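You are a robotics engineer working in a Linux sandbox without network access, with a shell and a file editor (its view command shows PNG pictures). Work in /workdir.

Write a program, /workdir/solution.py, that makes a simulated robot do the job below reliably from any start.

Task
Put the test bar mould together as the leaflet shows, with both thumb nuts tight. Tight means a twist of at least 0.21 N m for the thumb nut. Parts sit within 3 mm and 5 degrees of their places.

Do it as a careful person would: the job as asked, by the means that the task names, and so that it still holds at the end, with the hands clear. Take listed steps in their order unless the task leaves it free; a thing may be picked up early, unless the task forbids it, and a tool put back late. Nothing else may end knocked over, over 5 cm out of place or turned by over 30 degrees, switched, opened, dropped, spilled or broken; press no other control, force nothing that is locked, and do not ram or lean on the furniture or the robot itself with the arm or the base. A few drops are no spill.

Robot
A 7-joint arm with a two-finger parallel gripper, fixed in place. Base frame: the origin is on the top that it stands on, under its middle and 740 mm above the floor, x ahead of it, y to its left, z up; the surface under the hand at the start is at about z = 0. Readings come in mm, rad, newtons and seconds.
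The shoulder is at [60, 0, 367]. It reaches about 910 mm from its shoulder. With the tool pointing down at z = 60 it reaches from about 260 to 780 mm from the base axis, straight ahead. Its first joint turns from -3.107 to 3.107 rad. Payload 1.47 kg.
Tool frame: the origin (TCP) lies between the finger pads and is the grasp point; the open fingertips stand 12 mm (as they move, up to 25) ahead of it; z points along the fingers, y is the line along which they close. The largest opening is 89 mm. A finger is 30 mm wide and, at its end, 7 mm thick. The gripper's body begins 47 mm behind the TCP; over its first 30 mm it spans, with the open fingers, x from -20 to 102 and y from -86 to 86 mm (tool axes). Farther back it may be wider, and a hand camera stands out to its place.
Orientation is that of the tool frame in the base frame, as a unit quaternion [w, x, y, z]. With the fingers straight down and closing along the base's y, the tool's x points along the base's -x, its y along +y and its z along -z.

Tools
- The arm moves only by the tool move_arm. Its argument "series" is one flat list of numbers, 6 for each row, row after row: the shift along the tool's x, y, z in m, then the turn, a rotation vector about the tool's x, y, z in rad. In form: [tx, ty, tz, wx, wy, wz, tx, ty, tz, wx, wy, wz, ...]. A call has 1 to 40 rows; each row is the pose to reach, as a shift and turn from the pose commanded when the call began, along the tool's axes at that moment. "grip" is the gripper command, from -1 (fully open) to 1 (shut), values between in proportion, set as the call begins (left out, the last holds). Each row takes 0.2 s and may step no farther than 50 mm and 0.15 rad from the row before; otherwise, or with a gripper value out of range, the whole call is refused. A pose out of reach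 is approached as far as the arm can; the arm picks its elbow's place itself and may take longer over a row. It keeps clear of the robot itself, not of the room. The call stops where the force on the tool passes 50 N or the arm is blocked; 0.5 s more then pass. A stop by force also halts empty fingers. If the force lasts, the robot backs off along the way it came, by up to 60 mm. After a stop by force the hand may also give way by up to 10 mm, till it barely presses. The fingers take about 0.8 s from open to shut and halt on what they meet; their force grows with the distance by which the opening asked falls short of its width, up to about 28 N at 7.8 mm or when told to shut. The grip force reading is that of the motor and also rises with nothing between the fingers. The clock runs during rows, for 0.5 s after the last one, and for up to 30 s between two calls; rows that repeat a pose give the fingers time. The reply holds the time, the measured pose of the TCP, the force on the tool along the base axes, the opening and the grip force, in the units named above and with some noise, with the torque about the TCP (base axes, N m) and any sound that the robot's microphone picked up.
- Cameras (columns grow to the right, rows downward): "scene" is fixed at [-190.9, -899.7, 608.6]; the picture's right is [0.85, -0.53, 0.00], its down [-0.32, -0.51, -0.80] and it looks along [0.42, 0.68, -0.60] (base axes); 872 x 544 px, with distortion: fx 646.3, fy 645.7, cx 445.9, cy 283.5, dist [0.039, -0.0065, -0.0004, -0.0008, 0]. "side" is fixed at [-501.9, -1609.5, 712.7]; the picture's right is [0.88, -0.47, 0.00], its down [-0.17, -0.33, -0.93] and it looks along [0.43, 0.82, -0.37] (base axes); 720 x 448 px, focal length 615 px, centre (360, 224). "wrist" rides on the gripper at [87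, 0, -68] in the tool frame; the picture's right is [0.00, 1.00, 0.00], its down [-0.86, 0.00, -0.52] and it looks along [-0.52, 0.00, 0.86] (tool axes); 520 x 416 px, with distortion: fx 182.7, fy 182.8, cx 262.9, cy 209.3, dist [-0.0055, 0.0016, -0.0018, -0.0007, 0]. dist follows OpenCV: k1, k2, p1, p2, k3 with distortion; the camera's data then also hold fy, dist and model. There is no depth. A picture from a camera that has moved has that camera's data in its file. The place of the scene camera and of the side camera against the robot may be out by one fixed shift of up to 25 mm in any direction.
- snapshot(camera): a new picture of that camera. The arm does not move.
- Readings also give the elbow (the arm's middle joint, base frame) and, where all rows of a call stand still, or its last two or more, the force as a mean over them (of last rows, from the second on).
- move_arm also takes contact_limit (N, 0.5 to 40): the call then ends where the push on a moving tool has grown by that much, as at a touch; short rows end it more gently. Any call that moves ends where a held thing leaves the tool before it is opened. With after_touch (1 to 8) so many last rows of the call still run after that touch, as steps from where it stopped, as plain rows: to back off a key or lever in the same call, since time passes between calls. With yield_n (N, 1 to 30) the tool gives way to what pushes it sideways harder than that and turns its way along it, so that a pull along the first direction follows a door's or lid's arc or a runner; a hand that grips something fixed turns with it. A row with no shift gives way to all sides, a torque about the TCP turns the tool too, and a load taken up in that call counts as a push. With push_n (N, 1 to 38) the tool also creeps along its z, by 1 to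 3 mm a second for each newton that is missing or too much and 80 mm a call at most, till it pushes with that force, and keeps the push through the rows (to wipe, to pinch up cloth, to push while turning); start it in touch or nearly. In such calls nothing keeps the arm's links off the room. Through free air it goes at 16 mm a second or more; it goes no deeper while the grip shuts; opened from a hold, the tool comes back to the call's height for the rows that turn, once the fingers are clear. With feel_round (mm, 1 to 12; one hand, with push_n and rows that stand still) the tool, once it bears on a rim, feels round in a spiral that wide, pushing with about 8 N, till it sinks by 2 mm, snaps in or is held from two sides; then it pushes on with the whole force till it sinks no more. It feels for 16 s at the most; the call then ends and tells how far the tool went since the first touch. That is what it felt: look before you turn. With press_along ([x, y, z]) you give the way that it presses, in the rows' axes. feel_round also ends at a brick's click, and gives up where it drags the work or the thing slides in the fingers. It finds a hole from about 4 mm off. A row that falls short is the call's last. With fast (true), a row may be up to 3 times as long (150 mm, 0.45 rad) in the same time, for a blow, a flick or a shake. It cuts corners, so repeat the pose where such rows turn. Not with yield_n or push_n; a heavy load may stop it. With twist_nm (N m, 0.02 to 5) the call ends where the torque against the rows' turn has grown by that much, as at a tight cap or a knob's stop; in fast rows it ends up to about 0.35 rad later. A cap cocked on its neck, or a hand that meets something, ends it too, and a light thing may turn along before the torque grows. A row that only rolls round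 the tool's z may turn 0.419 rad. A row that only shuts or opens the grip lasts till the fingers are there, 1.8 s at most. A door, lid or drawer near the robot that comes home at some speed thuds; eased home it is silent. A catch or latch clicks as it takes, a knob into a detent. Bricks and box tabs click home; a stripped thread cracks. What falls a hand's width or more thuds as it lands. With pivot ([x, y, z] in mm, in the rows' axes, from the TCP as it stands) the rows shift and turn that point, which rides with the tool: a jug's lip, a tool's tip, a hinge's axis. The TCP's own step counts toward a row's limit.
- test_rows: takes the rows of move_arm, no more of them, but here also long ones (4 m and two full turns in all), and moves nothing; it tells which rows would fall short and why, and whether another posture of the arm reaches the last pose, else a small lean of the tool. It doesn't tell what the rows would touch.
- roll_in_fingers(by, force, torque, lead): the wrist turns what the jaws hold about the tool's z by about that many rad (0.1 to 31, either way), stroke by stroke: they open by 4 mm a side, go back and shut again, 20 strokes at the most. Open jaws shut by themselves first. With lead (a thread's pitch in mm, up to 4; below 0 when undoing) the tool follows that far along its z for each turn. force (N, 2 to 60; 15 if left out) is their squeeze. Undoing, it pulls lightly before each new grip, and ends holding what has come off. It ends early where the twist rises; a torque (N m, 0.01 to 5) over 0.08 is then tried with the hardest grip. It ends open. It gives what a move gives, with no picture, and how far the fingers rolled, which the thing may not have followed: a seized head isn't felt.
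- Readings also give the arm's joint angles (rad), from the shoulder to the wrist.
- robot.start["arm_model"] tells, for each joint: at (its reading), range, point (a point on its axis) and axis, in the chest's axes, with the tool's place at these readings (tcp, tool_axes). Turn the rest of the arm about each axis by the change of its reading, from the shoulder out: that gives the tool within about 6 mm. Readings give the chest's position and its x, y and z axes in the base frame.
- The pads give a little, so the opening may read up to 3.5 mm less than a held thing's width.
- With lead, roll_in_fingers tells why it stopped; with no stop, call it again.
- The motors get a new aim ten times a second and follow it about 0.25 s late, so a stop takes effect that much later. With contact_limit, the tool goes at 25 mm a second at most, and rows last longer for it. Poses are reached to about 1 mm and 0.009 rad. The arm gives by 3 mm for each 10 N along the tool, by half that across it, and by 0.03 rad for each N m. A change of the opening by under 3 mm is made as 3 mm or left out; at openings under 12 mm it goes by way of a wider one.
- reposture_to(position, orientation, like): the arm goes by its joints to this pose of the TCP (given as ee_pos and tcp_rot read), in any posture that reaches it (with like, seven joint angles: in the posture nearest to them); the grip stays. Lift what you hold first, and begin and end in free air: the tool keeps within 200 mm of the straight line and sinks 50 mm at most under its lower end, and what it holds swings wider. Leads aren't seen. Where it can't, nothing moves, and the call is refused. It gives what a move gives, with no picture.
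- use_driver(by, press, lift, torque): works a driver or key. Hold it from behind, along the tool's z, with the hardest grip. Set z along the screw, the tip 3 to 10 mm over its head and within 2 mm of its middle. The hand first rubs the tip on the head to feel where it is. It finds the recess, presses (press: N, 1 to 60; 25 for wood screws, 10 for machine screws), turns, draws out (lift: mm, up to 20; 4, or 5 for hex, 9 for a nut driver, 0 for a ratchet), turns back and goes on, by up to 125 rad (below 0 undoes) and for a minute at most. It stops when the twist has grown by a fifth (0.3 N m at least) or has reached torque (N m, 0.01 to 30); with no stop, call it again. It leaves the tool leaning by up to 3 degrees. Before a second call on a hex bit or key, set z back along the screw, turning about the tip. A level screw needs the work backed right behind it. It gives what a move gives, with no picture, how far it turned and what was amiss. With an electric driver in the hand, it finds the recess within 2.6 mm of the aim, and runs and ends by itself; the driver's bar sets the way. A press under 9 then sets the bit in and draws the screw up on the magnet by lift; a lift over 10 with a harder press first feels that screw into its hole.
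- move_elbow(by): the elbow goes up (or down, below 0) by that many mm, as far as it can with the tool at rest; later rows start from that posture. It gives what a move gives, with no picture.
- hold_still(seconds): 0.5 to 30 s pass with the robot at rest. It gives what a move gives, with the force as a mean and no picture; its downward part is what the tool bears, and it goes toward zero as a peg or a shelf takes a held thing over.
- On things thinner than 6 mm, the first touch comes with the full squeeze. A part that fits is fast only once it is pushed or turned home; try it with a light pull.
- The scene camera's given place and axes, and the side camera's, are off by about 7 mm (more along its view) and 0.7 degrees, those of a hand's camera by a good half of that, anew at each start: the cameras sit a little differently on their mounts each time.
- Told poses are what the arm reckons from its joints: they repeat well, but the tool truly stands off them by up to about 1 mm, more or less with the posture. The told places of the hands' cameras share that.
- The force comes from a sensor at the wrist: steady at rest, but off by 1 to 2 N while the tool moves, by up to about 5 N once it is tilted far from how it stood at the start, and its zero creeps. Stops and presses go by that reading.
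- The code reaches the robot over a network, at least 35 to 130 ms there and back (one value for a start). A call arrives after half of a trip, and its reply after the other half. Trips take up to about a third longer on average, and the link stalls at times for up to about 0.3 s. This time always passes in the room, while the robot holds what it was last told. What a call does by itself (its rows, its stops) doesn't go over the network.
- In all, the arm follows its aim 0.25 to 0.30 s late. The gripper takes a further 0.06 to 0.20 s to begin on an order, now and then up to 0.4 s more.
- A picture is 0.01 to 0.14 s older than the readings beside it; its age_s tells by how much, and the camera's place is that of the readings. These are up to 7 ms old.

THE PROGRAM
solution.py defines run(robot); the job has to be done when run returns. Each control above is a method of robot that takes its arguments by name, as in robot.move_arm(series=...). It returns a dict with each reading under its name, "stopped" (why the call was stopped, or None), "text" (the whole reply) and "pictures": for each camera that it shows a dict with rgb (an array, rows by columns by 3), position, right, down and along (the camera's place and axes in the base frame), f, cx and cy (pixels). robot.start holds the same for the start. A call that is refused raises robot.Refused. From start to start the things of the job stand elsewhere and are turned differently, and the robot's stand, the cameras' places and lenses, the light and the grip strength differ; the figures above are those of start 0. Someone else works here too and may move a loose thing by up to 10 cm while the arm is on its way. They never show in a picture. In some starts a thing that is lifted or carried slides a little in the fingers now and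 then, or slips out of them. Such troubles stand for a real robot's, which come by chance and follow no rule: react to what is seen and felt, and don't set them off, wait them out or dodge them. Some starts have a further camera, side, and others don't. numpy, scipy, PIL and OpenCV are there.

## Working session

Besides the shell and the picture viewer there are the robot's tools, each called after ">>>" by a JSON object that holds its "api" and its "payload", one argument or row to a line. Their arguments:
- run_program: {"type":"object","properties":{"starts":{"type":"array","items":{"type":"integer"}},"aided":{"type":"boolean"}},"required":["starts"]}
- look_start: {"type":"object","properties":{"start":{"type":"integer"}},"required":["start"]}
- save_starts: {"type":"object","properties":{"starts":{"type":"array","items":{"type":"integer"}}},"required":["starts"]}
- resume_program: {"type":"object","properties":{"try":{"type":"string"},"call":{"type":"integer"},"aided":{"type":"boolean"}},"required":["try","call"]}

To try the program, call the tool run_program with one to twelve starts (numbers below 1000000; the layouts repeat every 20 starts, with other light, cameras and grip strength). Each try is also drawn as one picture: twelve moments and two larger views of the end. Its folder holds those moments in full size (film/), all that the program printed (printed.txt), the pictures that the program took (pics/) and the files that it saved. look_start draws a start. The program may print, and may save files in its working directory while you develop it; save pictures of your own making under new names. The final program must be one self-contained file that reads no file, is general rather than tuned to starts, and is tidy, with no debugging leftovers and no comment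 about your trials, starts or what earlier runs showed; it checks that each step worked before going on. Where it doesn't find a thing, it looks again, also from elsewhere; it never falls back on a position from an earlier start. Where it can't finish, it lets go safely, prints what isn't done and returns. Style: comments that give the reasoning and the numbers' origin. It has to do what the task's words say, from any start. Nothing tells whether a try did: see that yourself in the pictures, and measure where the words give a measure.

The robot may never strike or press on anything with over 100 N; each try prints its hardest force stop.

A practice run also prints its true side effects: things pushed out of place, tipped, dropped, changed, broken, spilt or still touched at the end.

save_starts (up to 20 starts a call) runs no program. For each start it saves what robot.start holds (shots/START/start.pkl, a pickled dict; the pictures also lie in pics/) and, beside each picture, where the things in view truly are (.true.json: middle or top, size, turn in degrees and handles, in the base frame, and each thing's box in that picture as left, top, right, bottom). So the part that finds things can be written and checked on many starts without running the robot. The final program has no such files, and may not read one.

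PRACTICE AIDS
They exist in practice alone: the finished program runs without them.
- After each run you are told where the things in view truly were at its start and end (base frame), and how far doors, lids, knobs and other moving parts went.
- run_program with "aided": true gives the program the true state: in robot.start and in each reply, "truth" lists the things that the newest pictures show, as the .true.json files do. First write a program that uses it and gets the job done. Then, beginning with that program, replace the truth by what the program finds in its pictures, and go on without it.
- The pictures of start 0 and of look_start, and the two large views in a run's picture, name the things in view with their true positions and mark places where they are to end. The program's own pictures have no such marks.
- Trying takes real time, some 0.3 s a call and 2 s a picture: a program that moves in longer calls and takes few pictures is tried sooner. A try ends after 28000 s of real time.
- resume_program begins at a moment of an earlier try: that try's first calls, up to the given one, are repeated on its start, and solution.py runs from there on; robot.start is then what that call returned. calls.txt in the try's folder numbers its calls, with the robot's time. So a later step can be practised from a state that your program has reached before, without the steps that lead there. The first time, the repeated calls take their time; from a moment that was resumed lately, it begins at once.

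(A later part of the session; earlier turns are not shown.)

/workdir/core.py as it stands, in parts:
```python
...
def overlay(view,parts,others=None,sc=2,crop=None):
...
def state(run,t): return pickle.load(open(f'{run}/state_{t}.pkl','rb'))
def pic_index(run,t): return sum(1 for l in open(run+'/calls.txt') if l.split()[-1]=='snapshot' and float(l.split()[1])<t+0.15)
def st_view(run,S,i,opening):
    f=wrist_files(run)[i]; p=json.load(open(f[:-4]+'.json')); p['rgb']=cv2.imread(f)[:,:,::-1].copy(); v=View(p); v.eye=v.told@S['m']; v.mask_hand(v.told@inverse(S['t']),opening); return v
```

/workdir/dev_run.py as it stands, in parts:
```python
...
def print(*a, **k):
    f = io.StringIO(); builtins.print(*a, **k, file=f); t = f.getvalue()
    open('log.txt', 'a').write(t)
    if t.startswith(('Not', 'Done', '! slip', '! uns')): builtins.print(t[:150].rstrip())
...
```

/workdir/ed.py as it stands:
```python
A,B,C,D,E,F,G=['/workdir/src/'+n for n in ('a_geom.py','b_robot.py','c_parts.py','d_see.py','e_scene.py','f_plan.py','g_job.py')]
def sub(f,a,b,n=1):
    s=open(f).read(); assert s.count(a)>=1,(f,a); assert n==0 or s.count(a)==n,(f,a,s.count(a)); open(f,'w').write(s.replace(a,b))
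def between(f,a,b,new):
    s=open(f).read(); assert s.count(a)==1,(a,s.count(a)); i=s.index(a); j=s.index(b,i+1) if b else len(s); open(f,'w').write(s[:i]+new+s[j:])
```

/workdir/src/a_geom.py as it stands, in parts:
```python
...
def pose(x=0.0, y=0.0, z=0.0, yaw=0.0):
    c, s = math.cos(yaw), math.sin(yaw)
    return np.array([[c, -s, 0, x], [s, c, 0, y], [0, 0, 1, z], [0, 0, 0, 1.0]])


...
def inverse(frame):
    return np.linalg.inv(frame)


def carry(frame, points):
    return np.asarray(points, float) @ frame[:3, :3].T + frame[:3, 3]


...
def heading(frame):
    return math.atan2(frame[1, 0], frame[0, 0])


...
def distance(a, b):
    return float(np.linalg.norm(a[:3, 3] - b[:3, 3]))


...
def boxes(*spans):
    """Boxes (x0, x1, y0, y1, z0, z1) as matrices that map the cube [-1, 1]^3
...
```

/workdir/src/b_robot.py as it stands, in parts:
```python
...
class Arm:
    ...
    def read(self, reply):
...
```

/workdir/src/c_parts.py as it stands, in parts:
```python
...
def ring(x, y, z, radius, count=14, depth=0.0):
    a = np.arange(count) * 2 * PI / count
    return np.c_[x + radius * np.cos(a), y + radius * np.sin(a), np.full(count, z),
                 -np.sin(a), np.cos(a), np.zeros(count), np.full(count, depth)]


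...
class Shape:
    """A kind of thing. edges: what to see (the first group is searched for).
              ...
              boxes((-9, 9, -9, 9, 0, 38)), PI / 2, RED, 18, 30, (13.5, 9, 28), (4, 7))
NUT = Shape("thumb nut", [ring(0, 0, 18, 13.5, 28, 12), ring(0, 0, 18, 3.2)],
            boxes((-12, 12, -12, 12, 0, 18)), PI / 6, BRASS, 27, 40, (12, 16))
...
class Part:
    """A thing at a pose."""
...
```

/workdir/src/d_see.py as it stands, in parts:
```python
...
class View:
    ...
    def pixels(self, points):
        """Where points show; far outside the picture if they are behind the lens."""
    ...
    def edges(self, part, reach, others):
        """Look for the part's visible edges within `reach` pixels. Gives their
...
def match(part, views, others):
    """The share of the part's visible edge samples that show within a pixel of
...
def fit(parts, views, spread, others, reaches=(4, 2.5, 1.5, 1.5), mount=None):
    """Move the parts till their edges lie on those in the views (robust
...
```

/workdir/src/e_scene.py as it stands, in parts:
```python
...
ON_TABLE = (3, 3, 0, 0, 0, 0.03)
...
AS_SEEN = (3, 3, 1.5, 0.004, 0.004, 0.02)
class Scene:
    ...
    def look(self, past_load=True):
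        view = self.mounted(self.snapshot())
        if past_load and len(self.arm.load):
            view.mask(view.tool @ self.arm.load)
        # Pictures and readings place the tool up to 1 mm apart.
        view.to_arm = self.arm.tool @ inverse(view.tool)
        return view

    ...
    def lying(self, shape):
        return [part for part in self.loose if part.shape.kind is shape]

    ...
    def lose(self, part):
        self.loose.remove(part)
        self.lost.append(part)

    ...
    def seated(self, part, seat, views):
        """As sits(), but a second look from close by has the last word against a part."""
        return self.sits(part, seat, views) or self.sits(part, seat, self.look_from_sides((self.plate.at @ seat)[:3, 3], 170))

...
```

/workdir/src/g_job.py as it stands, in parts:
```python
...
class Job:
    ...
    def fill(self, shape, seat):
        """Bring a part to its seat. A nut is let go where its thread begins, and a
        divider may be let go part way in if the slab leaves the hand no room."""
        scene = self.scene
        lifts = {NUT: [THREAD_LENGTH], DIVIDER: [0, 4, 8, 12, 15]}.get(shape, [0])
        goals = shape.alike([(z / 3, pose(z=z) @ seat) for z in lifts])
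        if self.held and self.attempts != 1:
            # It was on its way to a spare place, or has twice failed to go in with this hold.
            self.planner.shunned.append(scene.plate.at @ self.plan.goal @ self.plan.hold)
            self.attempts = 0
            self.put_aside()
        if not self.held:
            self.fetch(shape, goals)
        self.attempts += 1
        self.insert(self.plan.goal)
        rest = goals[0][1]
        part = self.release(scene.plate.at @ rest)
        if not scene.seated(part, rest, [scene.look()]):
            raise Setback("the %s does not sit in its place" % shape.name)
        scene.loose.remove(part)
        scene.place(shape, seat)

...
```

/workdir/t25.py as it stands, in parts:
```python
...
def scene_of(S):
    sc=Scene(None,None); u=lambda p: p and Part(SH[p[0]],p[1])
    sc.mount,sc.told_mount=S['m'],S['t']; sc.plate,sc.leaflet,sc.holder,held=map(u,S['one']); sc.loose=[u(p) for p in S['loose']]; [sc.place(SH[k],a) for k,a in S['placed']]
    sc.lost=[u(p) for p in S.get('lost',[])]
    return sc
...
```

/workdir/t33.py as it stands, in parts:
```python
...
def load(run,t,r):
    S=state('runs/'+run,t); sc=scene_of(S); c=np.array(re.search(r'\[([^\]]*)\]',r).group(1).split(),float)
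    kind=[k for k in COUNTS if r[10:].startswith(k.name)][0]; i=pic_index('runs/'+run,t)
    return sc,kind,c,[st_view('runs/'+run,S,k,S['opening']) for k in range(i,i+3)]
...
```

View /workdir/v/a.png

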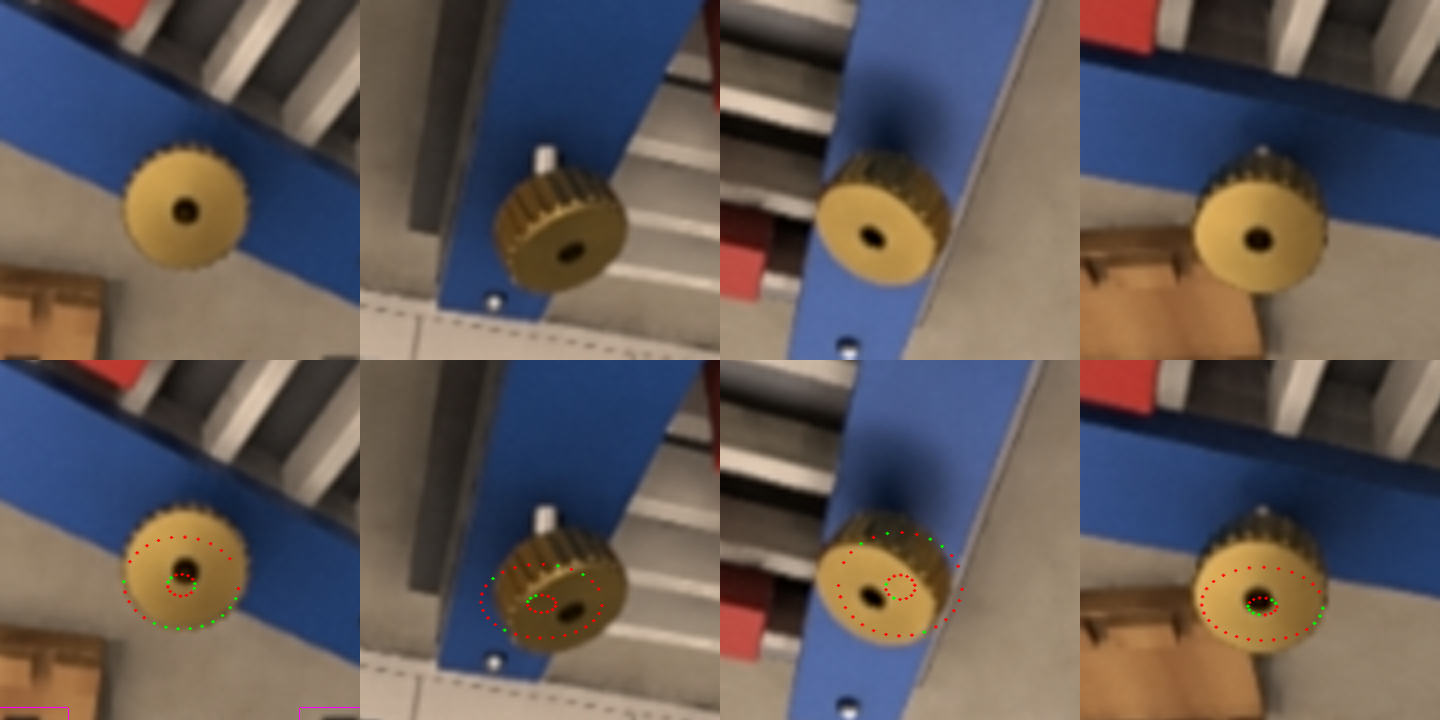

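```bash
cd /workdir && grep -n "" runs/038_start39/log.txt | sed -n '/plan 2.2 thumb nut (227/,/setback @1167/p' | cut -c1-220; cat dev_drop.py; cat lg.sh; grep -h "^down.*feel" runs/0[23]*/log.txt | wc -l; for f in runs/03[1-8]*/log.txt; do awk '/^plan/{k=$3} /^down/{print FILENAME, k, $0}' $f; done | grep thumb | cut -c1-170
```

```text
253:plan 2.2 thumb nut (227.4,163.7,-0.0|40.0) [1.84 0.00 -32.78|0.000 -0.150 0.000] (77.0,0.0,56.0|-150.0) 0
254:confirm 0.79 38 [-0.45 -1.13 0.00|-0.000 0.000 0.000] 1
255:confirm 0.99 41 [-2.11 -0.12 -0.68|0.000 -0.001 -0.000] 1
256:grip 27.6 [-0.1  0.   1.6] [2.05 -0.63 -1.97|0.001 0.000 0.001]
257:hand [-0.01 -0.33 -0.27|0.000 -0.005 0.000] 0.97 31 plate [-1.46 1.26 0.19|-0.003 0.000 -0.006] 0.83 226
258:hand [0.11 -0.25 -0.22|0.000 -0.003 0.000] 0.97 31 plate [-1.31 0.80 0.28|-0.009 0.000 -0.009] 0.77 191
259:down 7.0 feel 0.3 : it sank and bears again, or is h in short 0.3 [0.4 0.1 1.3] [1.92 0.39 0.31|-0.001 -0.003 0.001] True
260:plate [-1.57 0.03 0.68|-0.005 0.001 -0.003] 0.94 214
261:sits thumb nut [0.05 0.29 0.20|0.000 -0.001 0.000] 0.42
262:plate [-1.01 0.13 0.00|0.000 0.002 -0.002] 0.96 162
263:sits thumb nut [-0.79 -0.91 3.48|0.002 -0.167 0.000] 0.50
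264:Trying again: the thumb nut does not sit in its place
265:== setback @1167.8 

import zlib
INJ = dict(k=None, rg=None, seen=set())
P_DROP, P_TILT, SEED = {BAR: 0.15, DIVIDER: 0.25, BLOCK: 0.5, STRAP: 0.5, NUT: 0.6}, 0.4, 0
_take, _go = _Job.take, Arm.go
def take(self, plan):
    rg = INJ['rg'] = INJ['rg'] or np.random.default_rng(SEED + zlib.crc32(np.array(self.robot.start['ee_pos']).tobytes()))
    n = len(self.scene.placed); INJ['k'] = None; INJ['job'] = self
    if n not in INJ['seen'] and rg.random() < P_DROP[plan.part.shape.kind]:
        INJ['k'] = rg.uniform(0, 1) * distance(plan.start, self.scene.plate.at @ plan.goal); INJ['to'] = self.scene.plate.at @ plan.goal
    INJ['seen'].add(n); _take(self, plan)
def go(self, goal, posture):
    _go(self, goal, posture)
    if self.width and INJ['k'] is not None and np.linalg.norm((self.aim @ inverse(INJ['job'].hold) - INJ['to'])[:2, 3]) < max(INJ['k'], 60):
        INJ['k'] = None; rg = INJ['rg']; back = self.aim; kind = INJ['job'].held.shape; t = (0, 0)
        if rg.random() < P_TILT:
            t = (rg.uniform(0, 0.9) * (kind.length < 50), rg.choice([-1, 1]) * rg.uniform(0.25, 0.8))
            aim = at_height(back @ tilted(*t), self.carried(), 88)
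            if clearance(aim @ self.carried(), joined(stand_boxes(aim), INJ['job'].scene.obstacles())) > 10 and self.can_move(aim, back): self.move(aim)
            else: t = (0, 0)
        print('inject', kind.name, np.round(t, 2), (self.aim @ inverse(INJ['job'].hold))[:3, 3].round(), 'in plate', (inverse(INJ['job'].scene.plate.at) @ self.aim @ inverse(INJ['job'].hold))[:2, 3].round())
        self.grip(self.width + 14); self.move(back); self.grip(0)
_Job.take, Arm.go = take, go
#!/bin/bash
# condensed log: lg.sh RUN [from-time]
awk -v T=${2:-0} '/^== /{t=substr($NF~/^@/?$NF:$(NF-1),2)+0; if(t>=T) on=1} on' runs/$1/log.txt | grep -v "^OFF\|^== rec\|^spot\|^confirm \(0.[89]\|1\)\|^trip\|^plate\|^hand\|^REF\|^grip 2[67]\|^sits.* \(0.[789].\|1.00\)$" | sed 's/Trying again/TA/; s/0\.000/0/g; s/-0\.00 /0 /g; s/0\.00 /0 /g' | cut -c1-${W:-190}
47
runs/031_start1/log.txt thumb down -1.0 in short -1.0 [ 0.3 -3.1  0.7] [-0.77 -0.65 -0.97|-0.001 -0.000 0.005] True
runs/031_start1/log.txt thumb down 7.7 feel -1.5 : it sank and bears again, or is h in short -1.5 [0.1 0.  0. ] [-2.00 -0.11 -1.47|-0.001 0.012 0.003] True
runs/031_start10/log.txt thumb down 6.5 feel -0.8 : it sank and bears again, or is h in short -0.8 [0.1 0.2 0.6] [-1.03 -0.53 -0.81|-0.003 0.004 -0.003] True
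runs/031_start10/log.txt thumb down 6.8 feel -1.8 : it sank and bears again, or is h in short -1.8 [-0.6 -0.4 -0.3] [-2.17 0.72 -1.78|-0.000 0.002 0.000] True
runs/031_start14/log.txt thumb down 8.1 feel -2.0 : it sank and bears again, or is h in short -2.0 [ 0.  -0.5  1.1] [0.17 0.33 -2.04|0.003 0.001 0.000] True
runs/031_start14/log.txt thumb down 0.1 in short 0.1 [-0.7  0.1  1.3] [-1.44 0.52 0.15|0.000 0.003 -0.001] True
runs/031_start17/log.txt thumb down 6.6 feel -5.9 : it sank and bears again, or is h in short -5.9 [ 0.   0.  -0.2] [-0.88 0.07 -5.91|0.005 -0.010 -0.080] True
runs/031_start17/log.txt thumb down 7.6 feel -0.6 : it sank and bears again, or is h in short -0.6 [-1.  -0.6  0.4] [-1.32 -0.56 -0.58|0.000 0.004 0.002] True
runs/031_start2/log.txt thumb down 0.1 in short 0.1 [ 0.1  0.1 -0.3] [0.15 0.00 0.11|0.001 -0.002 -0.002] True
runs/031_start2/log.txt thumb down -0.7 in short -0.7 [-0.8  0.  -0.1] [0.17 0.29 -0.74|0.004 0.000 -0.002] True
runs/031_start6/log.txt thumb down 7.8 feel -1.0 : it sank and bears again, or is h in short -1.0 [-0.4  1.1  0.6] [0.12 -0.08 -0.99|-0.008 -0.002 -0.016] True
runs/031_start6/log.txt thumb down -1.7 in short -1.7 [1.2 0.5 0.4] [-0.44 -0.12 -1.67|0.003 -0.004 -0.001] True
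runs/034_start36/log.txt thumb down 0.4 in short 0.4 [-0.6 -0.6 -0.1] [-0.46 -0.20 0.36|0.003 -0.002 0.002] True
runs/034_start36/log.txt thumb down -0.4 in short -0.4 [ 0.3 -0.6 -3.9] [-0.38 -0.24 -0.43|0.003 -0.001 -0.003] True
runs/035_start36/log.txt thumb down 6.9 feel -0.6 : it sank and bears again, or is h in short -0.6 [0.2 0.1 0.4] [-1.15 0.11 -0.61|-0.003 0.004 -0.002] True
runs/035_start36/log.txt thumb down -0.1 in short -0.1 [-0.6  0.4  0.4] [-0.25 0.08 -0.09|-0.001 -0.004 -0.002] True
runs/038_start25/log.txt thumb down 6.9 feel -1.3 : it sank and bears again, or is h in short -1.3 [-0.3 -0.7  0.6] [-0.77 -0.17 -1.34|0.003 0.001 0.005] True
runs/038_start29/log.txt thumb down 0.4 in short 0.4 [0.3 0.  1.1] [-0.33 0.48 0.37|-0.004 -0.001 0.001] True
runs/038_start38/log.txt thumb down -0.6 in short -0.6 [-0.6 -1.9 -0.8] [-0.73 0.23 -0.55|-0.000 0.003 -0.003] True
runs/038_start38/log.txt thumb down 6.9 feel -0.7 : it sank and bears again, or is h in short -0.7 [ 0.8 -0.6  0.1] [-0.68 -0.10 -0.71|0.003 -0.008 -0.016] True
runs/038_start39/log.txt thumb down 7.0 feel 0.3 : it sank and bears again, or is h in short 0.3 [0.4 0.1 1.3] [1.92 0.39 0.31|-0.001 -0.003 0.001] True
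runs/038_start39/log.txt thumb down 1.3 in short 1.3 [-0.2  0.   1.3] [0.62 0.02 1.35|0.004 0.000 -0.002] True
runs/038_start39/log.txt thumb down 0.2 in short 0.2 [-0.5  0.1  1.7] [-0.59 0.73 0.19|-0.002 0.001 0.002] True
```

```bash
cd /workdir && for f in runs/02[5-9]*/log.txt runs/03[1-8]*/log.txt; do awk '/^plan/{k=$3; p=$0} k=="thumb" && /^grip.*\|/{g=$0} k=="thumb" && /^hand/{h=$0} k=="thumb" && /^down/{split(FILENAME,a,"/"); sub(/.*\] \[/,"[",g); sub(/ plate.*/,"",h); s=$0; sub(/.*\] \[/,"[",s); print a[2], g, h, $2, s}' $f; done | sed 's/|[^]]*\]/]/g' | cut -c1-170; cat t33.py | head -30
```

```text
031_start1 [1.06 -0.15 -0.16] hand [0.10 -0.50 0.00] 1.00 29 -1.0 [-0.77 -0.65 -0.97] True
031_start1 [1.67 -0.24 -1.34] hand [-0.02 -0.52 0.16] 1.00 31 7.7 [-2.00 -0.11 -1.47] True
031_start10 [0.48 -0.05 -0.86] hand [-0.41 -0.22 -0.21] 0.97 29 6.5 [-1.03 -0.53 -0.81] True
031_start10 [1.49 0.07 0.15] hand [0.44 -0.14 -0.13] 1.00 29 6.8 [-2.17 0.72 -1.78] True
031_start14 [1.02 0.11 0.86] hand [-0.01 -0.51 -0.28] 1.00 31 8.1 [0.17 0.33 -2.04] True
031_start14 [1.47 -0.47 0.02] hand [-0.23 -0.41 0.35] 1.00 30 0.1 [-1.44 0.52 0.15] True
031_start17 [0.64 0.13 0.35] hand [-0.50 -0.47 -0.07] 1.00 31 6.6 [-0.88 0.07 -5.91] True
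031_start17 [2.76 -0.28 -1.19] hand [-0.02 -0.46 0.16] 1.00 30 7.6 [-1.32 -0.56 -0.58] True
031_start2 [0.66 0.53 0.50] hand [0.02 -0.39 0.13] 1.00 31 0.1 [0.15 0.00 0.11] True
031_start2 [0.88 0.43 0.74] hand [-0.04 -0.40 0.04] 1.00 31 -0.7 [0.17 0.29 -0.74] True
031_start6 [2.19 0.19 -0.57] hand [0.06 -0.44 -0.04] 0.98 30 7.8 [0.12 -0.08 -0.99] True
031_start6 [1.13 -0.37 -0.52] hand [-0.14 -0.49 0.26] 0.99 30 -1.7 [-0.44 -0.12 -1.67] True
034_start36 [0.45 0.18 0.97] hand [0.12 -0.40 0.59] 0.97 32 0.4 [-0.46 -0.20 0.36] True
034_start36 [0.90 0.23 0.11] hand [0.15 -0.35 0.15] 1.00 31 -0.4 [-0.38 -0.24 -0.43] True
035_start36 [1.21 -0.56 -0.07] hand [0.18 -0.52 0.42] 0.93 30 6.9 [-1.15 0.11 -0.61] True
035_start36 [1.22 0.44 -0.95] hand [0.09 -0.46 0.37] 0.87 31 -0.1 [-0.25 0.08 -0.09] True
038_start25 [1.12 -0.05 -0.22] hand [-0.16 -0.21 0.27] 0.97 31 6.9 [-0.77 -0.17 -1.34] True
038_start29 [-0.20 -0.78 0.48] hand [0.06 -0.38 0.12] 0.94 31 0.4 [-0.33 0.48 0.37] True
038_start38 [1.27 0.05 -0.47] hand [0.20 -0.54 -0.01] 1.00 30 -0.6 [-0.73 0.23 -0.55] True
038_start38 [1.50 0.05 0.55] hand [0.02 -0.47 -0.11] 1.00 30 6.9 [-0.68 -0.10 -0.71] True
038_start39 [2.05 -0.63 -1.97] hand [0.11 -0.25 -0.22] 0.97 31 7.0 [1.92 0.39 0.31] True
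038_start39 [1.20 -0.12 -0.10] hand [-0.15 0.01 -0.02] 0.61 30 1.3 [0.62 0.02 1.35] True
038_start39 [-0.47 -0.42 0.44] hand [0.12 -0.12 0.04] 0.76 29 0.2 [-0.59 0.73 0.19] True
from t25 import *
import re
def events(run):
    """(time of last state, centre, kind, index of the first picture) of each recognise call after a drop"""
    L=open('runs/%s/log.txt'%run).read().split('\n'); out=[]
    for i,l in enumerate(L):
        if l.startswith('== setback'):
            t=float(l.split('@')[1].split()[0]); nx=[x for x in L[i+1:i+14] if x.startswith(('recognise','==','plan','! dropped'))]
            r=[x for x in nx[:2] if x.startswith('recognise')]
            if r and not nx[0].startswith(('plan','==')): out.append((t,nx[0].startswith('! dropped'),r[0]))
    return out
def load(run,t,r):
    S=state('runs/'+run,t); sc=scene_of(S); c=np.array(re.search(r'\[([^\]]*)\]',r).group(1).split(),float)
    kind=[k for k in COUNTS if r[10:].startswith(k.name)][0]; i=pic_index('runs/'+run,t)
    return sc,kind,c,[st_view('runs/'+run,S,k,S['opening']) for k in range(i,i+3)]
if __name__=='__main__':
    rows=[]
    for run in sys.argv[1:]:
        for t,dropped,r in events(run):
            if not dropped: continue
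            sc,kind,c,V=load(run,t,r); t0=time.time(); print(run,t,'was',r[r.index('[(') if '[(' in r else -2:][:70])
            R=sc.recognise(kind,V,c,115,Part(kind,pose(*c,85)))
            if kind is DIVIDER: rows.append(sheet(V,R[:1],sc,R[0].at[:3,3] if R else (*c,20),80,2))
    if len(rows)%2: rows.append(rows[0]*0)
    cv2.imwrite('v/%s.png'%sys.argv[1][4:],np.vstack([np.hstack(rows[k:k+2]) for k in range(0,len(rows),2)]))
```

```bash
cd /workdir && cat > t49.py <<'E'
import glob,re,sys,numpy as np,collections
D=collections.defaultdict(list)
num=lambda s:[float(x) for x in re.findall(r'-?\d+\.?\d*',s)]
for pat in sys.argv[1:]:
  for f in glob.glob('runs/%s*/log.txt'%pat):
    k=None
    for l in open(f):
        if l.startswith('plan'): k=l.split('(')[0].split(None,2)[2].strip(); pl=l; first=True; g=None
        if l.startswith('grip') and '|' in l and 'roll' not in l: g=num(l[l.rindex('['):])[:3]
        if l.startswith('hand'): h=num(l[:l.index(']')])[:3]
        if l.startswith('down') and g and first:
            first=False; s=num(l[l.rindex('['):])[:3]; D[k].append(g+h+s+['feel' in l])
for k,v in D.items():
    v=np.array(v); print(k,len(v)); print(' mean',v.mean(0).round(2)); print(' sd  ',v.std(0).round(2))
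E
python t49.py 03
cat > t50.py <<'E'
from t26 import *
# the nut's apparent radius and centre, in the views between the open fingers
rows=[]
for run in sorted(glob.glob('runs/031*'))+['runs/038_start38','runs/038_start25']:
    L=open(run+'/log.txt').read()
    for t in re.findall(r'== thumb nut @([\d.]+)',L):
        S=state(run,t); sc=scene_of(S); i=pic_index(run,float(t)); V=[st_view(run,S,j,40) for j in (i,i+1)]
        n=min(sc.lying(NUT),key=lambda p:distance(p.at,V[1].tool))
        if distance(n.at,V[1].tool)>60: continue
        out=[]
        for v in V:
            p=Part(NUT,n.at); fit([p],[v],ON_TABLE,boxes())
            pl,f,nr,w=v.edges(p,2.5,boxes()); due=v.pixels(carry(p.at,pl)); outw=v.pixels(carry(p.at,pl*[1,1,1]+np.c_[pl[:,:2]/np.linalg.norm(pl[:,:2],axis=1)[:,None],0*w]))-due
            d=((f-due)*nr).sum(1)/(outw*nr).sum(1); r=np.linalg.norm(pl[:,:2],axis=1); loc=carry(inverse(v.tool)@p.at,pl)-carry(inverse(v.tool)@p.at,[0,0,18]); a=np.arctan2(loc[:,1],loc[:,0])
            out.append((p.at,r,d,a,w))
        at,r,d,a,w=out[1]; big=r>5
        c=[np.linalg.lstsq(np.c_[np.cos(a),np.sin(a),1+0*a][m]*w[m,None],(d*w)[m],rcond=None)[0] for m in (big,~big)]
        print(run[5:],t,'far->near',(inverse(V[1].tool)@at-inverse(V[1].tool)@out[0][0])[:2,3].round(2),'rim',c[0].round(2),'hole',c[1].round(2),big.sum())
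        v=V[1]; cc=v.pixels(carry(at,[[0,0,18]]))[0].round().astype(int); p=Part(NUT,at)
        if len(rows)<4: rows.append(np.vstack([cv2.resize(v.rgb[cc[1]-30:cc[1]+30,cc[0]-30:cc[0]+30,::-1],(360,360),interpolation=cv2.INTER_CUBIC),overlay(v,[p],None,6,(cc[0]-30,cc[1]-30,cc[0]+30,cc[1]+30))]))
cv2.imwrite('v/a.png',np.hstack(rows))
E
python t50.py
```

```text
031_start1 656.7 far->near [-1.34 -0.12] rim [-0.01 -0.03  0.06] hole [-0.19  0.02 -0.52] 27
031_start1 818.1 far->near [-1.65  0.04] rim [0.05 0.01 0.05] hole [-0.08 -0.14 -0.6 ] 27
031_start10 665.2 far->near [-0.68  0.06] rim [-0.01 -0.06 -0.03] hole [-0.13  0.04 -0.41] 25
031_start10 837.2 far->near [-0.97  0.41] rim [0.3  0.04 0.15] hole [-0.1  -0.06 -0.35] 26
031_start14 580.5 far->near [-1.12 -0.24] rim [ 0.   -0.01  0.14] hole [-0.14  0.03 -0.13] 28
031_start14 747.3 far->near [-0.97  0.27] rim [0.08 0.01 0.09] hole [-0.3  -0.02 -0.15] 27
031_start17 603.9 far->near [-0.97  0.24] rim [ 0.1  -0.04  0.18] hole [-0.13 -0.01 -0.4 ] 28
031_start17 772.1 far->near [-2.05 -0.37] rim [-0.02  0.02 -0.06] hole [ 0.14 -0.01 -0.53] 27
031_start2 645.1 far->near [-1.55 -0.19] rim [-0.06  0.01  0.26] hole [-0.28  0.06 -0.33] 28
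031_start2 832.4 far->near [-1.95  0.33] rim [ 0.18 -0.01  0.44] hole [-0.25 -0.01 -0.31] 28
031_start6 616.1 far->near [-0.83 -0.18] rim [-0.02  0.03  0.  ] hole [ 0.04  0.   -0.1 ] 26
031_start6 761.8 far->near [-0.82 -0.07] rim [ 0.1   0.02 -0.03] hole [ 0.04  0.01 -0.2 ] 27
038_start38 3049.8 far->near [-0.68  0.01] rim [ 0.    0.02 -0.04] hole [-0.08  0.03 -0.3 ] 27
038_start38 3283.9 far->near [-0.66  0.18] rim [ 0.22 -0.06  0.07] hole [-0.1   0.01 -0.38] 28
038_start25 1378.2 far->near [-0.02 -0.13] rim [-0.05 -0.05  0.01] hole [ 0.16  0.01 -0.05] 26Traceback (most recent call last):
  File "/workdir/t49.py", line 8, in <module>
    if l.startswith('plan'): k=l.split('(')[0].split(None,2)[2].strip(); pl=l; first=True; g=None
                               ~~~~~~~~~~~~~~~~~~~~~~~~~~~~~^^^
IndexError: list index out of range
```

View /workdir/v/a.png

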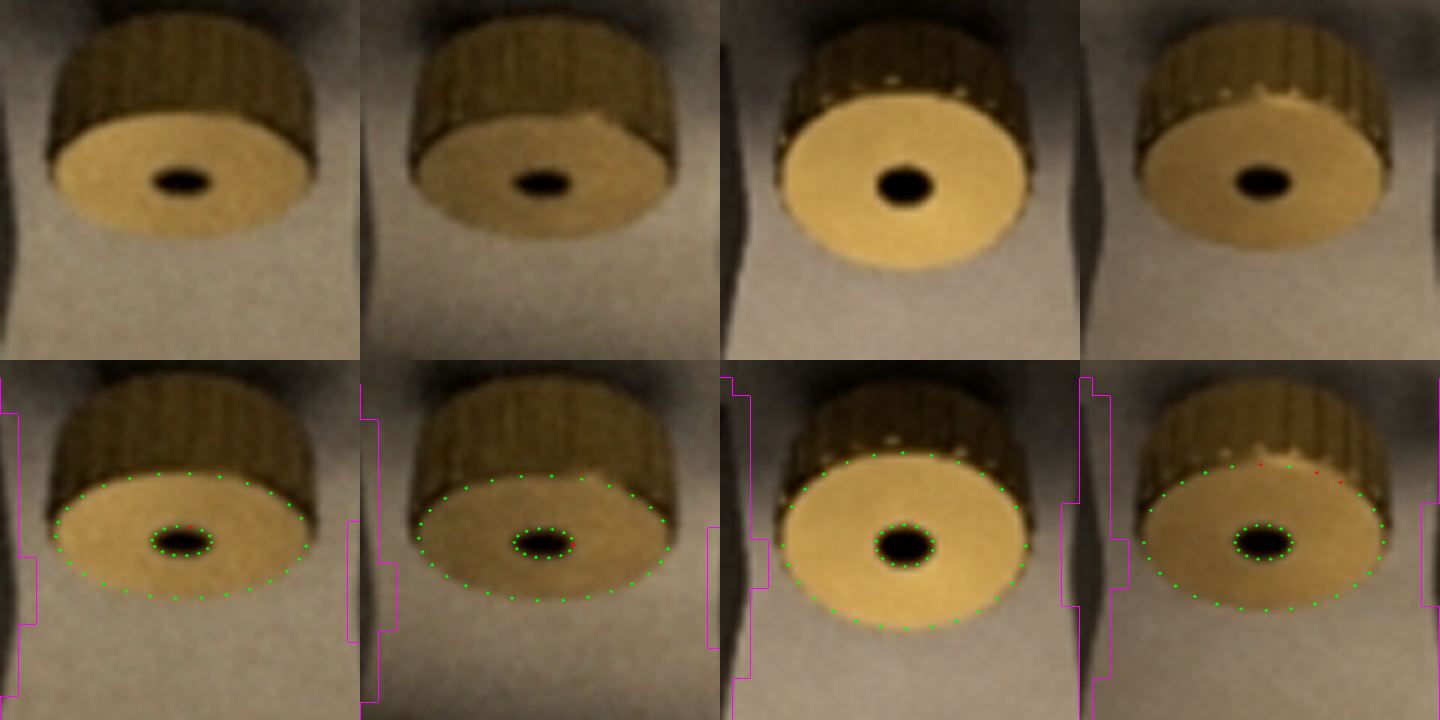

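```bash
cd /workdir && sed -i "s/if l.startswith('plan'):/if l.startswith('plan '):/; s/k=l.split('(')\[0\].split(None,2)\[2\].strip()/k=re.match(r'plan \\\\S+ ([a-z ]*)',l).group(1).strip()/" t49.py && python t49.py 03; python - <<'E'
import json
for t in json.load(open('/workdir/shots/0/pics/000_scene.true.json'))['things']: print({k:v for k,v in t.items() if k!='box'})
E
```

```text
end bar 37
 mean [-0.36 -0.07  1.15  0.14 -0.19 -0.04  0.4  -0.13  1.12  0.27]
 sd   [0.53 0.47 0.67 0.34 0.33 0.35 0.91 0.64 1.11 0.44]
stop block 41
 mean [ 0.27 -0.02  0.41  0.24 -0.35 -0.12 -0.05  0.1   0.61  0.02]
 sd   [0.52 0.32 0.66 0.4  0.19 0.63 0.5  0.35 3.49 0.15]
clamp strap 26
 mean [-0.14 -0.12  0.87 -0.12 -0.32 -0.09  0.08  0.12 -0.73  0.08]
 sd   [0.63 0.45 0.55 0.2  0.16 0.35 0.37 0.32 1.05 0.27]
thumb nut 23
 mean [ 1.12 -0.07 -0.14 -0.   -0.38  0.09 -0.53  0.05 -0.78  0.48]
 sd   [0.7  0.34 0.74 0.2  0.15 0.22 0.85 0.37 1.36 0.5 ]
 1
 mean [-0.04  0.1   0.62 -0.01 -0.28 -0.01 -0.93  0.21 -1.03  1.  ]
 sd   [0. 0. 0. 0. 0. 0. 0. 0. 0. 0.]
{'name': 'slotted end bar', 'centre': [190.0, -66.0, 11.0], 'size': [34.0, 150.0, 22.0], 'yaw': -88.0, 'tilt': 0, 'foot_top_z': [0.0, 22.0]}
{'name': 'clamp strap', 'centre': [366.0, 59.0, 5.0], 'size': [34.0, 150.0, 10.0], 'yaw': -90.0, 'tilt': 0, 'foot_top_z': [0.0, 10.0]}
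{'name': 'slotted end bar', 'centre': [243.0, -5.0, 11.0], 'size': [34.0, 150.0, 22.0], 'yaw': -89.0, 'tilt': 0, 'foot_top_z': [0.0, 22.0]}
{'name': 'clamp strap', 'centre': [321.0, 147.0, 5.0], 'size': [34.0, 150.0, 10.0], 'yaw': -98.0, 'tilt': 0, 'foot_top_z': [0.0, 10.0]}
{'name': 'divider strip', 'centre': [261.0, -468.0, 23.0], 'size': [130.0, 6.0, 22.0], 'yaw': -82.0, 'tilt': 0, 'foot_top_z': [12.0, 34.0]}
{'name': 'divider strip', 'centre': [293.0, -463.0, 23.0], 'size': [130.0, 6.0, 22.0], 'yaw': -82.0, 'tilt': 0, 'foot_top_z': [12.0, 34.0]}
{'name': 'divider strip', 'centre': [325.0, -459.0, 23.0], 'size': [130.0, 6.0, 22.0], 'yaw': -82.0, 'tilt': 0, 'foot_top_z': [12.0, 34.0]}
{'name': 'divider strip', 'centre': [356.0, -454.0, 23.0], 'size': [130.0, 6.0, 22.0], 'yaw': -82.0, 'tilt': 0, 'foot_top_z': [12.0, 34.0]}
{'name': 'divider strip', 'centre': [388.0, -450.0, 23.0], 'size': [130.0, 6.0, 22.0], 'yaw': -82.0, 'tilt': 0, 'foot_top_z': [12.0, 34.0]}
{'name': 'stop block', 'centre': [199.0, -500.0, 19.0], 'size': [18.0, 18.0, 38.0], 'yaw': -119.0, 'tilt': 0, 'foot_top_z': [0.0, 38.0]}
{'name': 'stop block', 'centre': [139.0, -530.0, 19.0], 'size': [18.0, 18.0, 38.0], 'yaw': -117.0, 'tilt': 0, 'foot_top_z': [0.0, 38.0]}
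{'name': 'stop block', 'centre': [241.0, -569.0, 19.0], 'size': [18.0, 18.0, 38.0], 'yaw': -57.0, 'tilt': 0, 'foot_top_z': [0.0, 38.0]}
{'name': 'thumb nut', 'centre': [195.0, -652.0, 9.0], 'size': [28.0, 28.0, 18.0], 'yaw': -110.0, 'tilt': 0, 'foot_top_z': [0.0, 18.0]}
{'name': 'thumb nut', 'centre': [356.0, -587.0, 9.0], 'size': [28.0, 28.0, 18.0], 'yaw': -82.0, 'tilt': 0, 'foot_top_z': [0.0, 18.0]}
{'name': 'mould base plate', 'centre': [240.0, -250.0, 33.0], 'size': [210.0, 160.0, 65.0], 'yaw': -90.0, 'tilt': 0, 'foot_top_z': [0.0, 65.0]}
{'name': 'divider holder', 'centre': [325.0, -459.0, 10.0], 'size': [100.0, 170.0, 19.0], 'yaw': -82.0, 'tilt': 0, 'foot_top_z': [0.0, 19.0]}
```

```bash
cd /workdir && cat > t51.py <<'E'
from t26 import *
D=[]
for run in sorted(glob.glob('runs/031*'))+['runs/038_start38','runs/038_start25']+sorted(glob.glob('runs/02[0-9]*')):
    if not os.path.exists(run+'/log.txt'): continue
    L=open(run+'/log.txt').read()
    for t in re.findall(r'== thumb nut @([\d.]+)',L):
      try:
        S=state(run,t); sc=scene_of(S); i=pic_index(run,float(t)); V=[st_view(run,S,j,40) for j in (i,i+1)]
        n=min(sc.lying(NUT),key=lambda p:distance(p.at,V[1].tool))
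        if distance(n.at,V[1].tool)<60: D.append((n.at,V))
      except Exception as e: pass
print(len(D))
for R,r in [(13.5,3.2),(13.5,2.9),(13.4,2.9),(13.3,2.9),(13.2,2.9)]:
    N=copy.copy(NUT); N.edges=np.vstack([ring(0,0,18,R,28,12),ring(0,0,18,r)]); o=[]
    for at,V in D:
        p=Part(N,at); fit([p],V[:1],ON_TABLE,boxes()); a=p.at; fit([p],V[1:],AS_SEEN,boxes()); d=(p.at-a)[:3,3]; y=pose(yaw=-heading(V[1].tool))[:3,:3]
        o.append([*(y@d),match(p,V[1:],boxes())[0]])
    print(R,r,np.mean(o,0).round(2),np.std(o,0).round(2))
E
python t51.py
```

```text
36
13.5 3.2 [-0.95 -0.05 -0.01  0.93] [0.57 0.29 0.41 0.16]
13.5 2.9 [-0.82 -0.05  0.1   0.94] [0.55 0.28 0.39 0.16]
13.4 2.9 [-0.31 -0.05  0.49  0.93] [0.53 0.28 0.4  0.16]
13.3 2.9 [ 0.2  -0.06  0.88  0.93] [0.55 0.28 0.44 0.16]
13.2 2.9 [ 0.71 -0.05  1.28  0.93] [0.57 0.28 0.49 0.16]
```

```bash
cd /workdir && python - <<'E'
from ed import *
sub(C,'''NUT = Shape("thumb nut", [ring(0, 0, 18, 13.5, 28, 12), ring(0, 0, 18, 3.2)],''','''NUT = Shape("thumb nut", [ring(0, 0, 18, 13.35, 28, 12), ring(0, 0, 18, 2.9)],''')
sub(G,'''        if not scene.seated(part, rest, [scene.look()]):
            raise''','''        if not scene.seated(part, rest, [scene.look()]):
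            scene.lose(part)
            raise''')
E
W=210 ./lg.sh 038_start38 300 | grep -v "^  true\|^down\|^end\|^grip" | head -90
```

```text
== divider @320.3 
plan 2.3 divider (198.1,-485.9,11.5|-78.5) [-5.98 0 -41.64|0 -0.150 0] (0.0,0.0,18.0|0.0) 0
inject divider [0 0] [ 221. -447.   88.] in plate [197. -18.]
TA: the part has left the fingers
== setback @344.1 
! dropped divider [ 221. -446.   88.]
recognise divider [ 221. -446.] 3 [('44', 'ts side', '0.99', '[231.51 -444.91 18.47|0.089 0.071 -1.431]'), ('32', 'ts side', '0.92', '[233.07 -455.96 17.31|0.091 0.069 -1.431]')]
plan 7.4 divider on its side (231.5,-444.9,18.5|98.0) [-20.51 0 -27.34|-0.157 -0 -3.138] (-272.7,212.2,65.0|48.4) 0
recognise divider [450.  25.] 3 [('58', 'ts side', '1.00', '[498.72 -28.63 -0.47|-0 0 2.316]')]
plan 5.7 divider on its side (498.7,-28.6,0.0|-47.3) [-10.51 0 -27.34|-0.157 -0 -3.138] (-272.7,212.2,65.0|48.4) 0
recognise divider [450.  25.] 3 [('57', 'ts side', '1.00', '[503.76 -21.90 -0.85|-0 -0 2.424]')]
plan 5.7 divider on its side (503.8,-21.9,0.0|-41.1) [-10.51 0 -27.34|-0.157 -0 -3.138] (-272.7,212.2,65.0|48.4) 0
recognise divider [450.  25.] 3 [('56', 'ts side', '1.00', '[507.52 -23.71 -0.44|-0 -0 2.438]')]
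plan 5.8 divider on its side (507.5,-23.7,0.0|-40.3) [-10.51 0 -27.34|-0.157 -0 -3.138] (-272.7,212.2,65.0|48.4) 0
recognise divider [450.  25.] 3 [('41', 'ts side', '1.00', '[504.96 -22.11 -1.28|-0 0 2.438]')]
plan 5.7 divider on its side (505.0,-22.1,0.0|-40.3) [-10.51 0 -27.34|-0.157 -0 -3.138] (-272.7,212.2,65.0|48.4) 0
recognise divider [450.  25.] 3 [('64', 'ts side', '1.00', '[501.77 -24.61 -0.29|-0 0 2.381]')]
plan 5.7 divider on its side (501.8,-24.6,0.0|-43.6) [-10.51 0 -27.34|-0.157 -0 -3.138] (-272.7,212.2,65.0|48.4) 0
recognise divider [450.  25.] 3 [('53', 'ts side', '1.00', '[501.42 -29.54 -0.51|-0 0 2.277]'), ('18', 'ts side', '0.78', '[516.27 -46.93 -0.74|0 -0 2.278]')]
plan 5.8 divider on its side (501.4,-29.5,0.0|-49.5) [-10.51 0 -27.34|-0.157 -0 -3.138] (-272.7,212.2,65.0|48.4) 0
recognise divider [450.  25.] 3 [('37', 'ts side', '1.00', '[497.37 -28.79 -1.21|-0 -0 2.287]'), ('20', 'ts side', '0.84', '[504.67 -37.16 -1.39|-0 -0 2.287]')]
plan 5.7 divider on its side (497.4,-28.8,0.0|-49.0) [-10.51 0 -27.34|-0.157 -0 -3.138] (-272.7,212.2,65.0|48.4) 0
TA: no way was found to take the divider
== setback @992.4 
recognise divider [450.  25.] 3 [('45', 'ts side', '1.00', '[499.43 -29.03 -0.82|-0 0 2.315]'), ('16', 'ts side', '0.78', '[505.54 -35.67 -0.89|-0 0 2.315]')]
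plan 5.8 divider on its side (499.4,-29.0,0.0|-47.4) [-10.51 0 -27.34|-0.157 -0 -3.138] (-272.7,212.2,65.0|48.4) 0
recognise divider [450.  25.] 3 [('42', 'ts side', '0.99', '[498.83 -28.28 -1.19|-0 0 2.313]')]
plan 5.7 divider on its side (498.8,-28.3,0.0|-47.5) [-10.51 0 -27.34|-0.157 -0 -3.138] (-272.7,212.2,65.0|48.4) 0
TA: no place was found to put the divider on its side down
== setback @1137.7 1
plan 6.1 divider on its side (450.0,25.0,-0.0|180.0) [-32.51 0 -27.34|-0.157 -0 -3.138] (-276.9,212.2,65.0|48.4) 0
recognise divider [450.  25.] 3 [('53', 'ts side', '1.00', '[503.96 71.51 -0.69|0 0 0.707]'), ('22', 'ts side', '0.79', '[497.86 66.31 -0.74|0 0 0.707]')]
plan 6.3 divider on its side (504.0,71.5,0.0|40.5) [-32.51 0 -27.34|-0.157 -0 -3.138] (-276.9,212.2,65.0|48.4) 0
recognise divider [450.  25.] 3 [('39', 'ts side', '1.00', '[503.28 71.39 -0.41|0 -0 0.698]')]
plan 6.3 divider on its side (503.3,71.4,0.0|40.0) [-32.51 0 -27.34|-0.157 -0 -3.138] (-276.9,212.2,65.0|48.4) 0
recognise divider [450.  25.] 3 [('52', 'ts side', '0.99', '[503.64 72.30 -0.46|0 -0 0.706]')]
plan 6.3 divider on its side (503.6,72.3,0.0|40.4) [-32.51 0 -27.34|-0.157 -0 -3.138] (-276.9,212.2,65.0|48.4) 0
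recognise divider [450.  25.] 3 [('58', 'ts side', '1.00', '[415.23 -9.11 -0.22|-0 0 0.798]'), ('30', 'ts side', '0.83', '[421.85 -2.33 -0.22|-0 0 0.797]')]
plan 6.2 divider on its side (415.2,-9.1,0.0|-134.3) [-32.51 0 -27.34|-0.157 -0 -3.138] (-276.9,212.2,65.0|48.4) 0
recognise divider [450.  25.] 3 [('51', 'ts side', '0.99', '[504.27 70.98 -0.28|0 0 0.697]')]
plan 6.3 divider on its side (504.3,71.0,0.0|39.9) [-32.51 0 -27.34|-0.157 -0 -3.138] (-276.9,212.2,65.0|48.4) 0
recognise divider [450.  25.] 3 [('54', 'ts side', '1.00', '[503.69 72.42 -0.54|0 0 0.704]')]
plan 6.3 divider on its side (503.7,72.4,0.0|40.4) [-32.51 0 -27.34|-0.157 -0 -3.138] (-276.9,212.2,65.0|48.4) 0
recognise divider [450.  25.] 3 [('46', 'ts side', '1.00', '[499.05 78.73 -0.34|0 -0 0.823]')]
plan 6.3 divider on its side (499.1,78.7,0.0|47.2) [-32.51 0 -27.34|-0.157 -0 -3.138] (-276.9,212.2,65.0|48.4) 0
TA: no way was found to take the divider
== setback @1790.7 
recognise divider [450.  25.] 3 [('54', 'ts side', '1.00', '[503.47 75.30 -0.52|0 0 0.753]')]
plan 6.3 divider on its side (503.5,75.3,0.0|43.2) [-32.51 0 -27.34|-0.157 -0 -3.138] (-276.9,212.2,65.0|48.4) 0
recognise divider [450.  25.] 3 [('42', 'ts side', '1.00', '[502.61 73.59 -1.15|0 -0 0.724]')]
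plan 6.3 divider on its side (502.6,73.6,0.0|41.5) [-32.51 0 -27.34|-0.157 -0 -3.138] (-276.9,212.2,65.0|48.4) 0
recognise divider [450.  25.] 3 [('57', 'ts side', '1.00', '[496.04 79.64 -0.37|0 -0 0.865]')]
plan 6.3 divider on its side (496.0,79.6,0.0|49.5) [-32.51 0 -27.34|-0.157 -0 -3.138] (-276.9,212.2,65.0|48.4) 0
recognise divider [450.  25.] 3 [('49', 'ts side', '1.00', '[416.61 -2.88 -0.32|-0 -0 0.745]')]
plan 6.2 divider on its side (416.6,-2.9,0.0|-137.3) [-32.51 0 -27.34|-0.157 -0 -3.138] (-276.9,212.2,65.0|48.4) 0
recognise divider [450.  25.] 3 [('48', 'ts side', '1.00', '[414.15 -12.41 0.62|-0 -0 0.785]')]
plan 6.2 divider on its side (414.2,-12.4,0.0|-135.0) [-32.51 0 -27.34|-0.157 -0 -3.138] (-276.9,212.2,65.0|48.4) 0
recognise divider [450.  25.] 3 [('75', ' on end', '0.84', '[449.21 24.80 0.29|0 -0 -0.861]')]
plan 2.1 divider on end (449.2,24.8,0.0|-49.3) [-19.37 0 -75.95|0 1.000 0] (-209.8,210.2,11.0|48.4) 0
recognise divider [450.  25.] 3 [('99', 'divider', '1.00', '[449.61 25.75 -1.00|0 -0 1.562]'), ('43', 'divider', '0.84', '[449.52 16.32 -1.12|0 -0 1.561]')]
plan 2.3 divider (166.7,-492.2,11.5|-78.6) [-5.98 0 -41.64|0 -0.150 0] (0.0,0.0,18.0|0.0) 0
== divider @2336.9 
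plan 2.0 divider (449.6,25.7,0.0|89.5) [-21.00 0 -34.67|0 0 0] (0.0,26.0,18.0|180.0) 0
== divider @2378.0 
plan 3.6 divider (281.0,-408.7,2.0|-47.0) [-33.82 0 -36.64|0 0.150 0] (0.0,52.0,18.0|180.0) 0
== inspect @2425.4 
== stop block @2439.0 
plan 0.7 stop block (152.3,-601.0,-0.0|179.9) [0 0 -54.00|0 0 0] (40.0,-39.0,18.0|-90.0) 0
inject stop block [0 0] [ 178. -558.   93.] in plate [309. -60.]
! slip? move_arm 2454.7 [ 178. -558.  146.] [ 178. -558.  146.] 32.3 ['heard: thud']
TA: the part has left the fingers
== setback @2456.7 
! dropped stop block [ 179. -558.   92.]
recognise stop block [ 179. -558.] 3 [('55', 'p block', '0.97', '[177.21 -557.36 -0.07|-0 0 0.049]'), ('23', 'p block', '0.78', '[177.15 -557.34 -0.13|-0 0 0.064]')]
plan 0.7 stop block (177.2,-557.4,0.0|2.8) [0 0 -54.00|0 0 0] (40.0,-39.0,18.0|-90.0) 0
== stop block @2526.6 
plan 1.6 stop block (192.0,-629.9,-0.0|-22.9) [2.06 0 -57.32|0 -0.300 0] (15.0,-13.0,18.0|-90.0) 0
== stop block @2560.1 
plan 1.7 stop block (235.2,-636.4,-0.0|62.6) [2.06 0 -57.32|0 -0.300 0] (-10.0,13.0,18.0|-90.0) 0
inject stop block [0 0] [ 268. -269.   85.] in plate [20. 28.]
TA: the part has left the fingers
== setback @2590.8 
! dropped stop block [ 268. -269.   85.]
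recognise stop block [ 268. -269.] 3 [('60', 'p block', '0.98', '[267.53 -268.04 39.88|0.005 -0.012 -0.058]'), ('19', 'p block', '0.78', '[267.52 -268.44 39.85|-0.008 -0.013 -0.060]')]
plan 1.7 stop block (267.5,-268.0,39.9|-93.3) [2.06 0 -57.32|0 -0.300 0] (-10.0,13.0,18.0|-90.0) 0
== inspect @2640.5 
== clamp strap @2650.9 
plan 2.3 clamp strap (263.4,77.7,0.0|-5.5) [1.41 0 -28.08|0 -0.150 0] (77.0,0.0,40.0|90.0) 0
inject clamp strap [0 0] [ 322. -143.   89.] in plate [-107.   82.]
TA: the part has left the fingers
```

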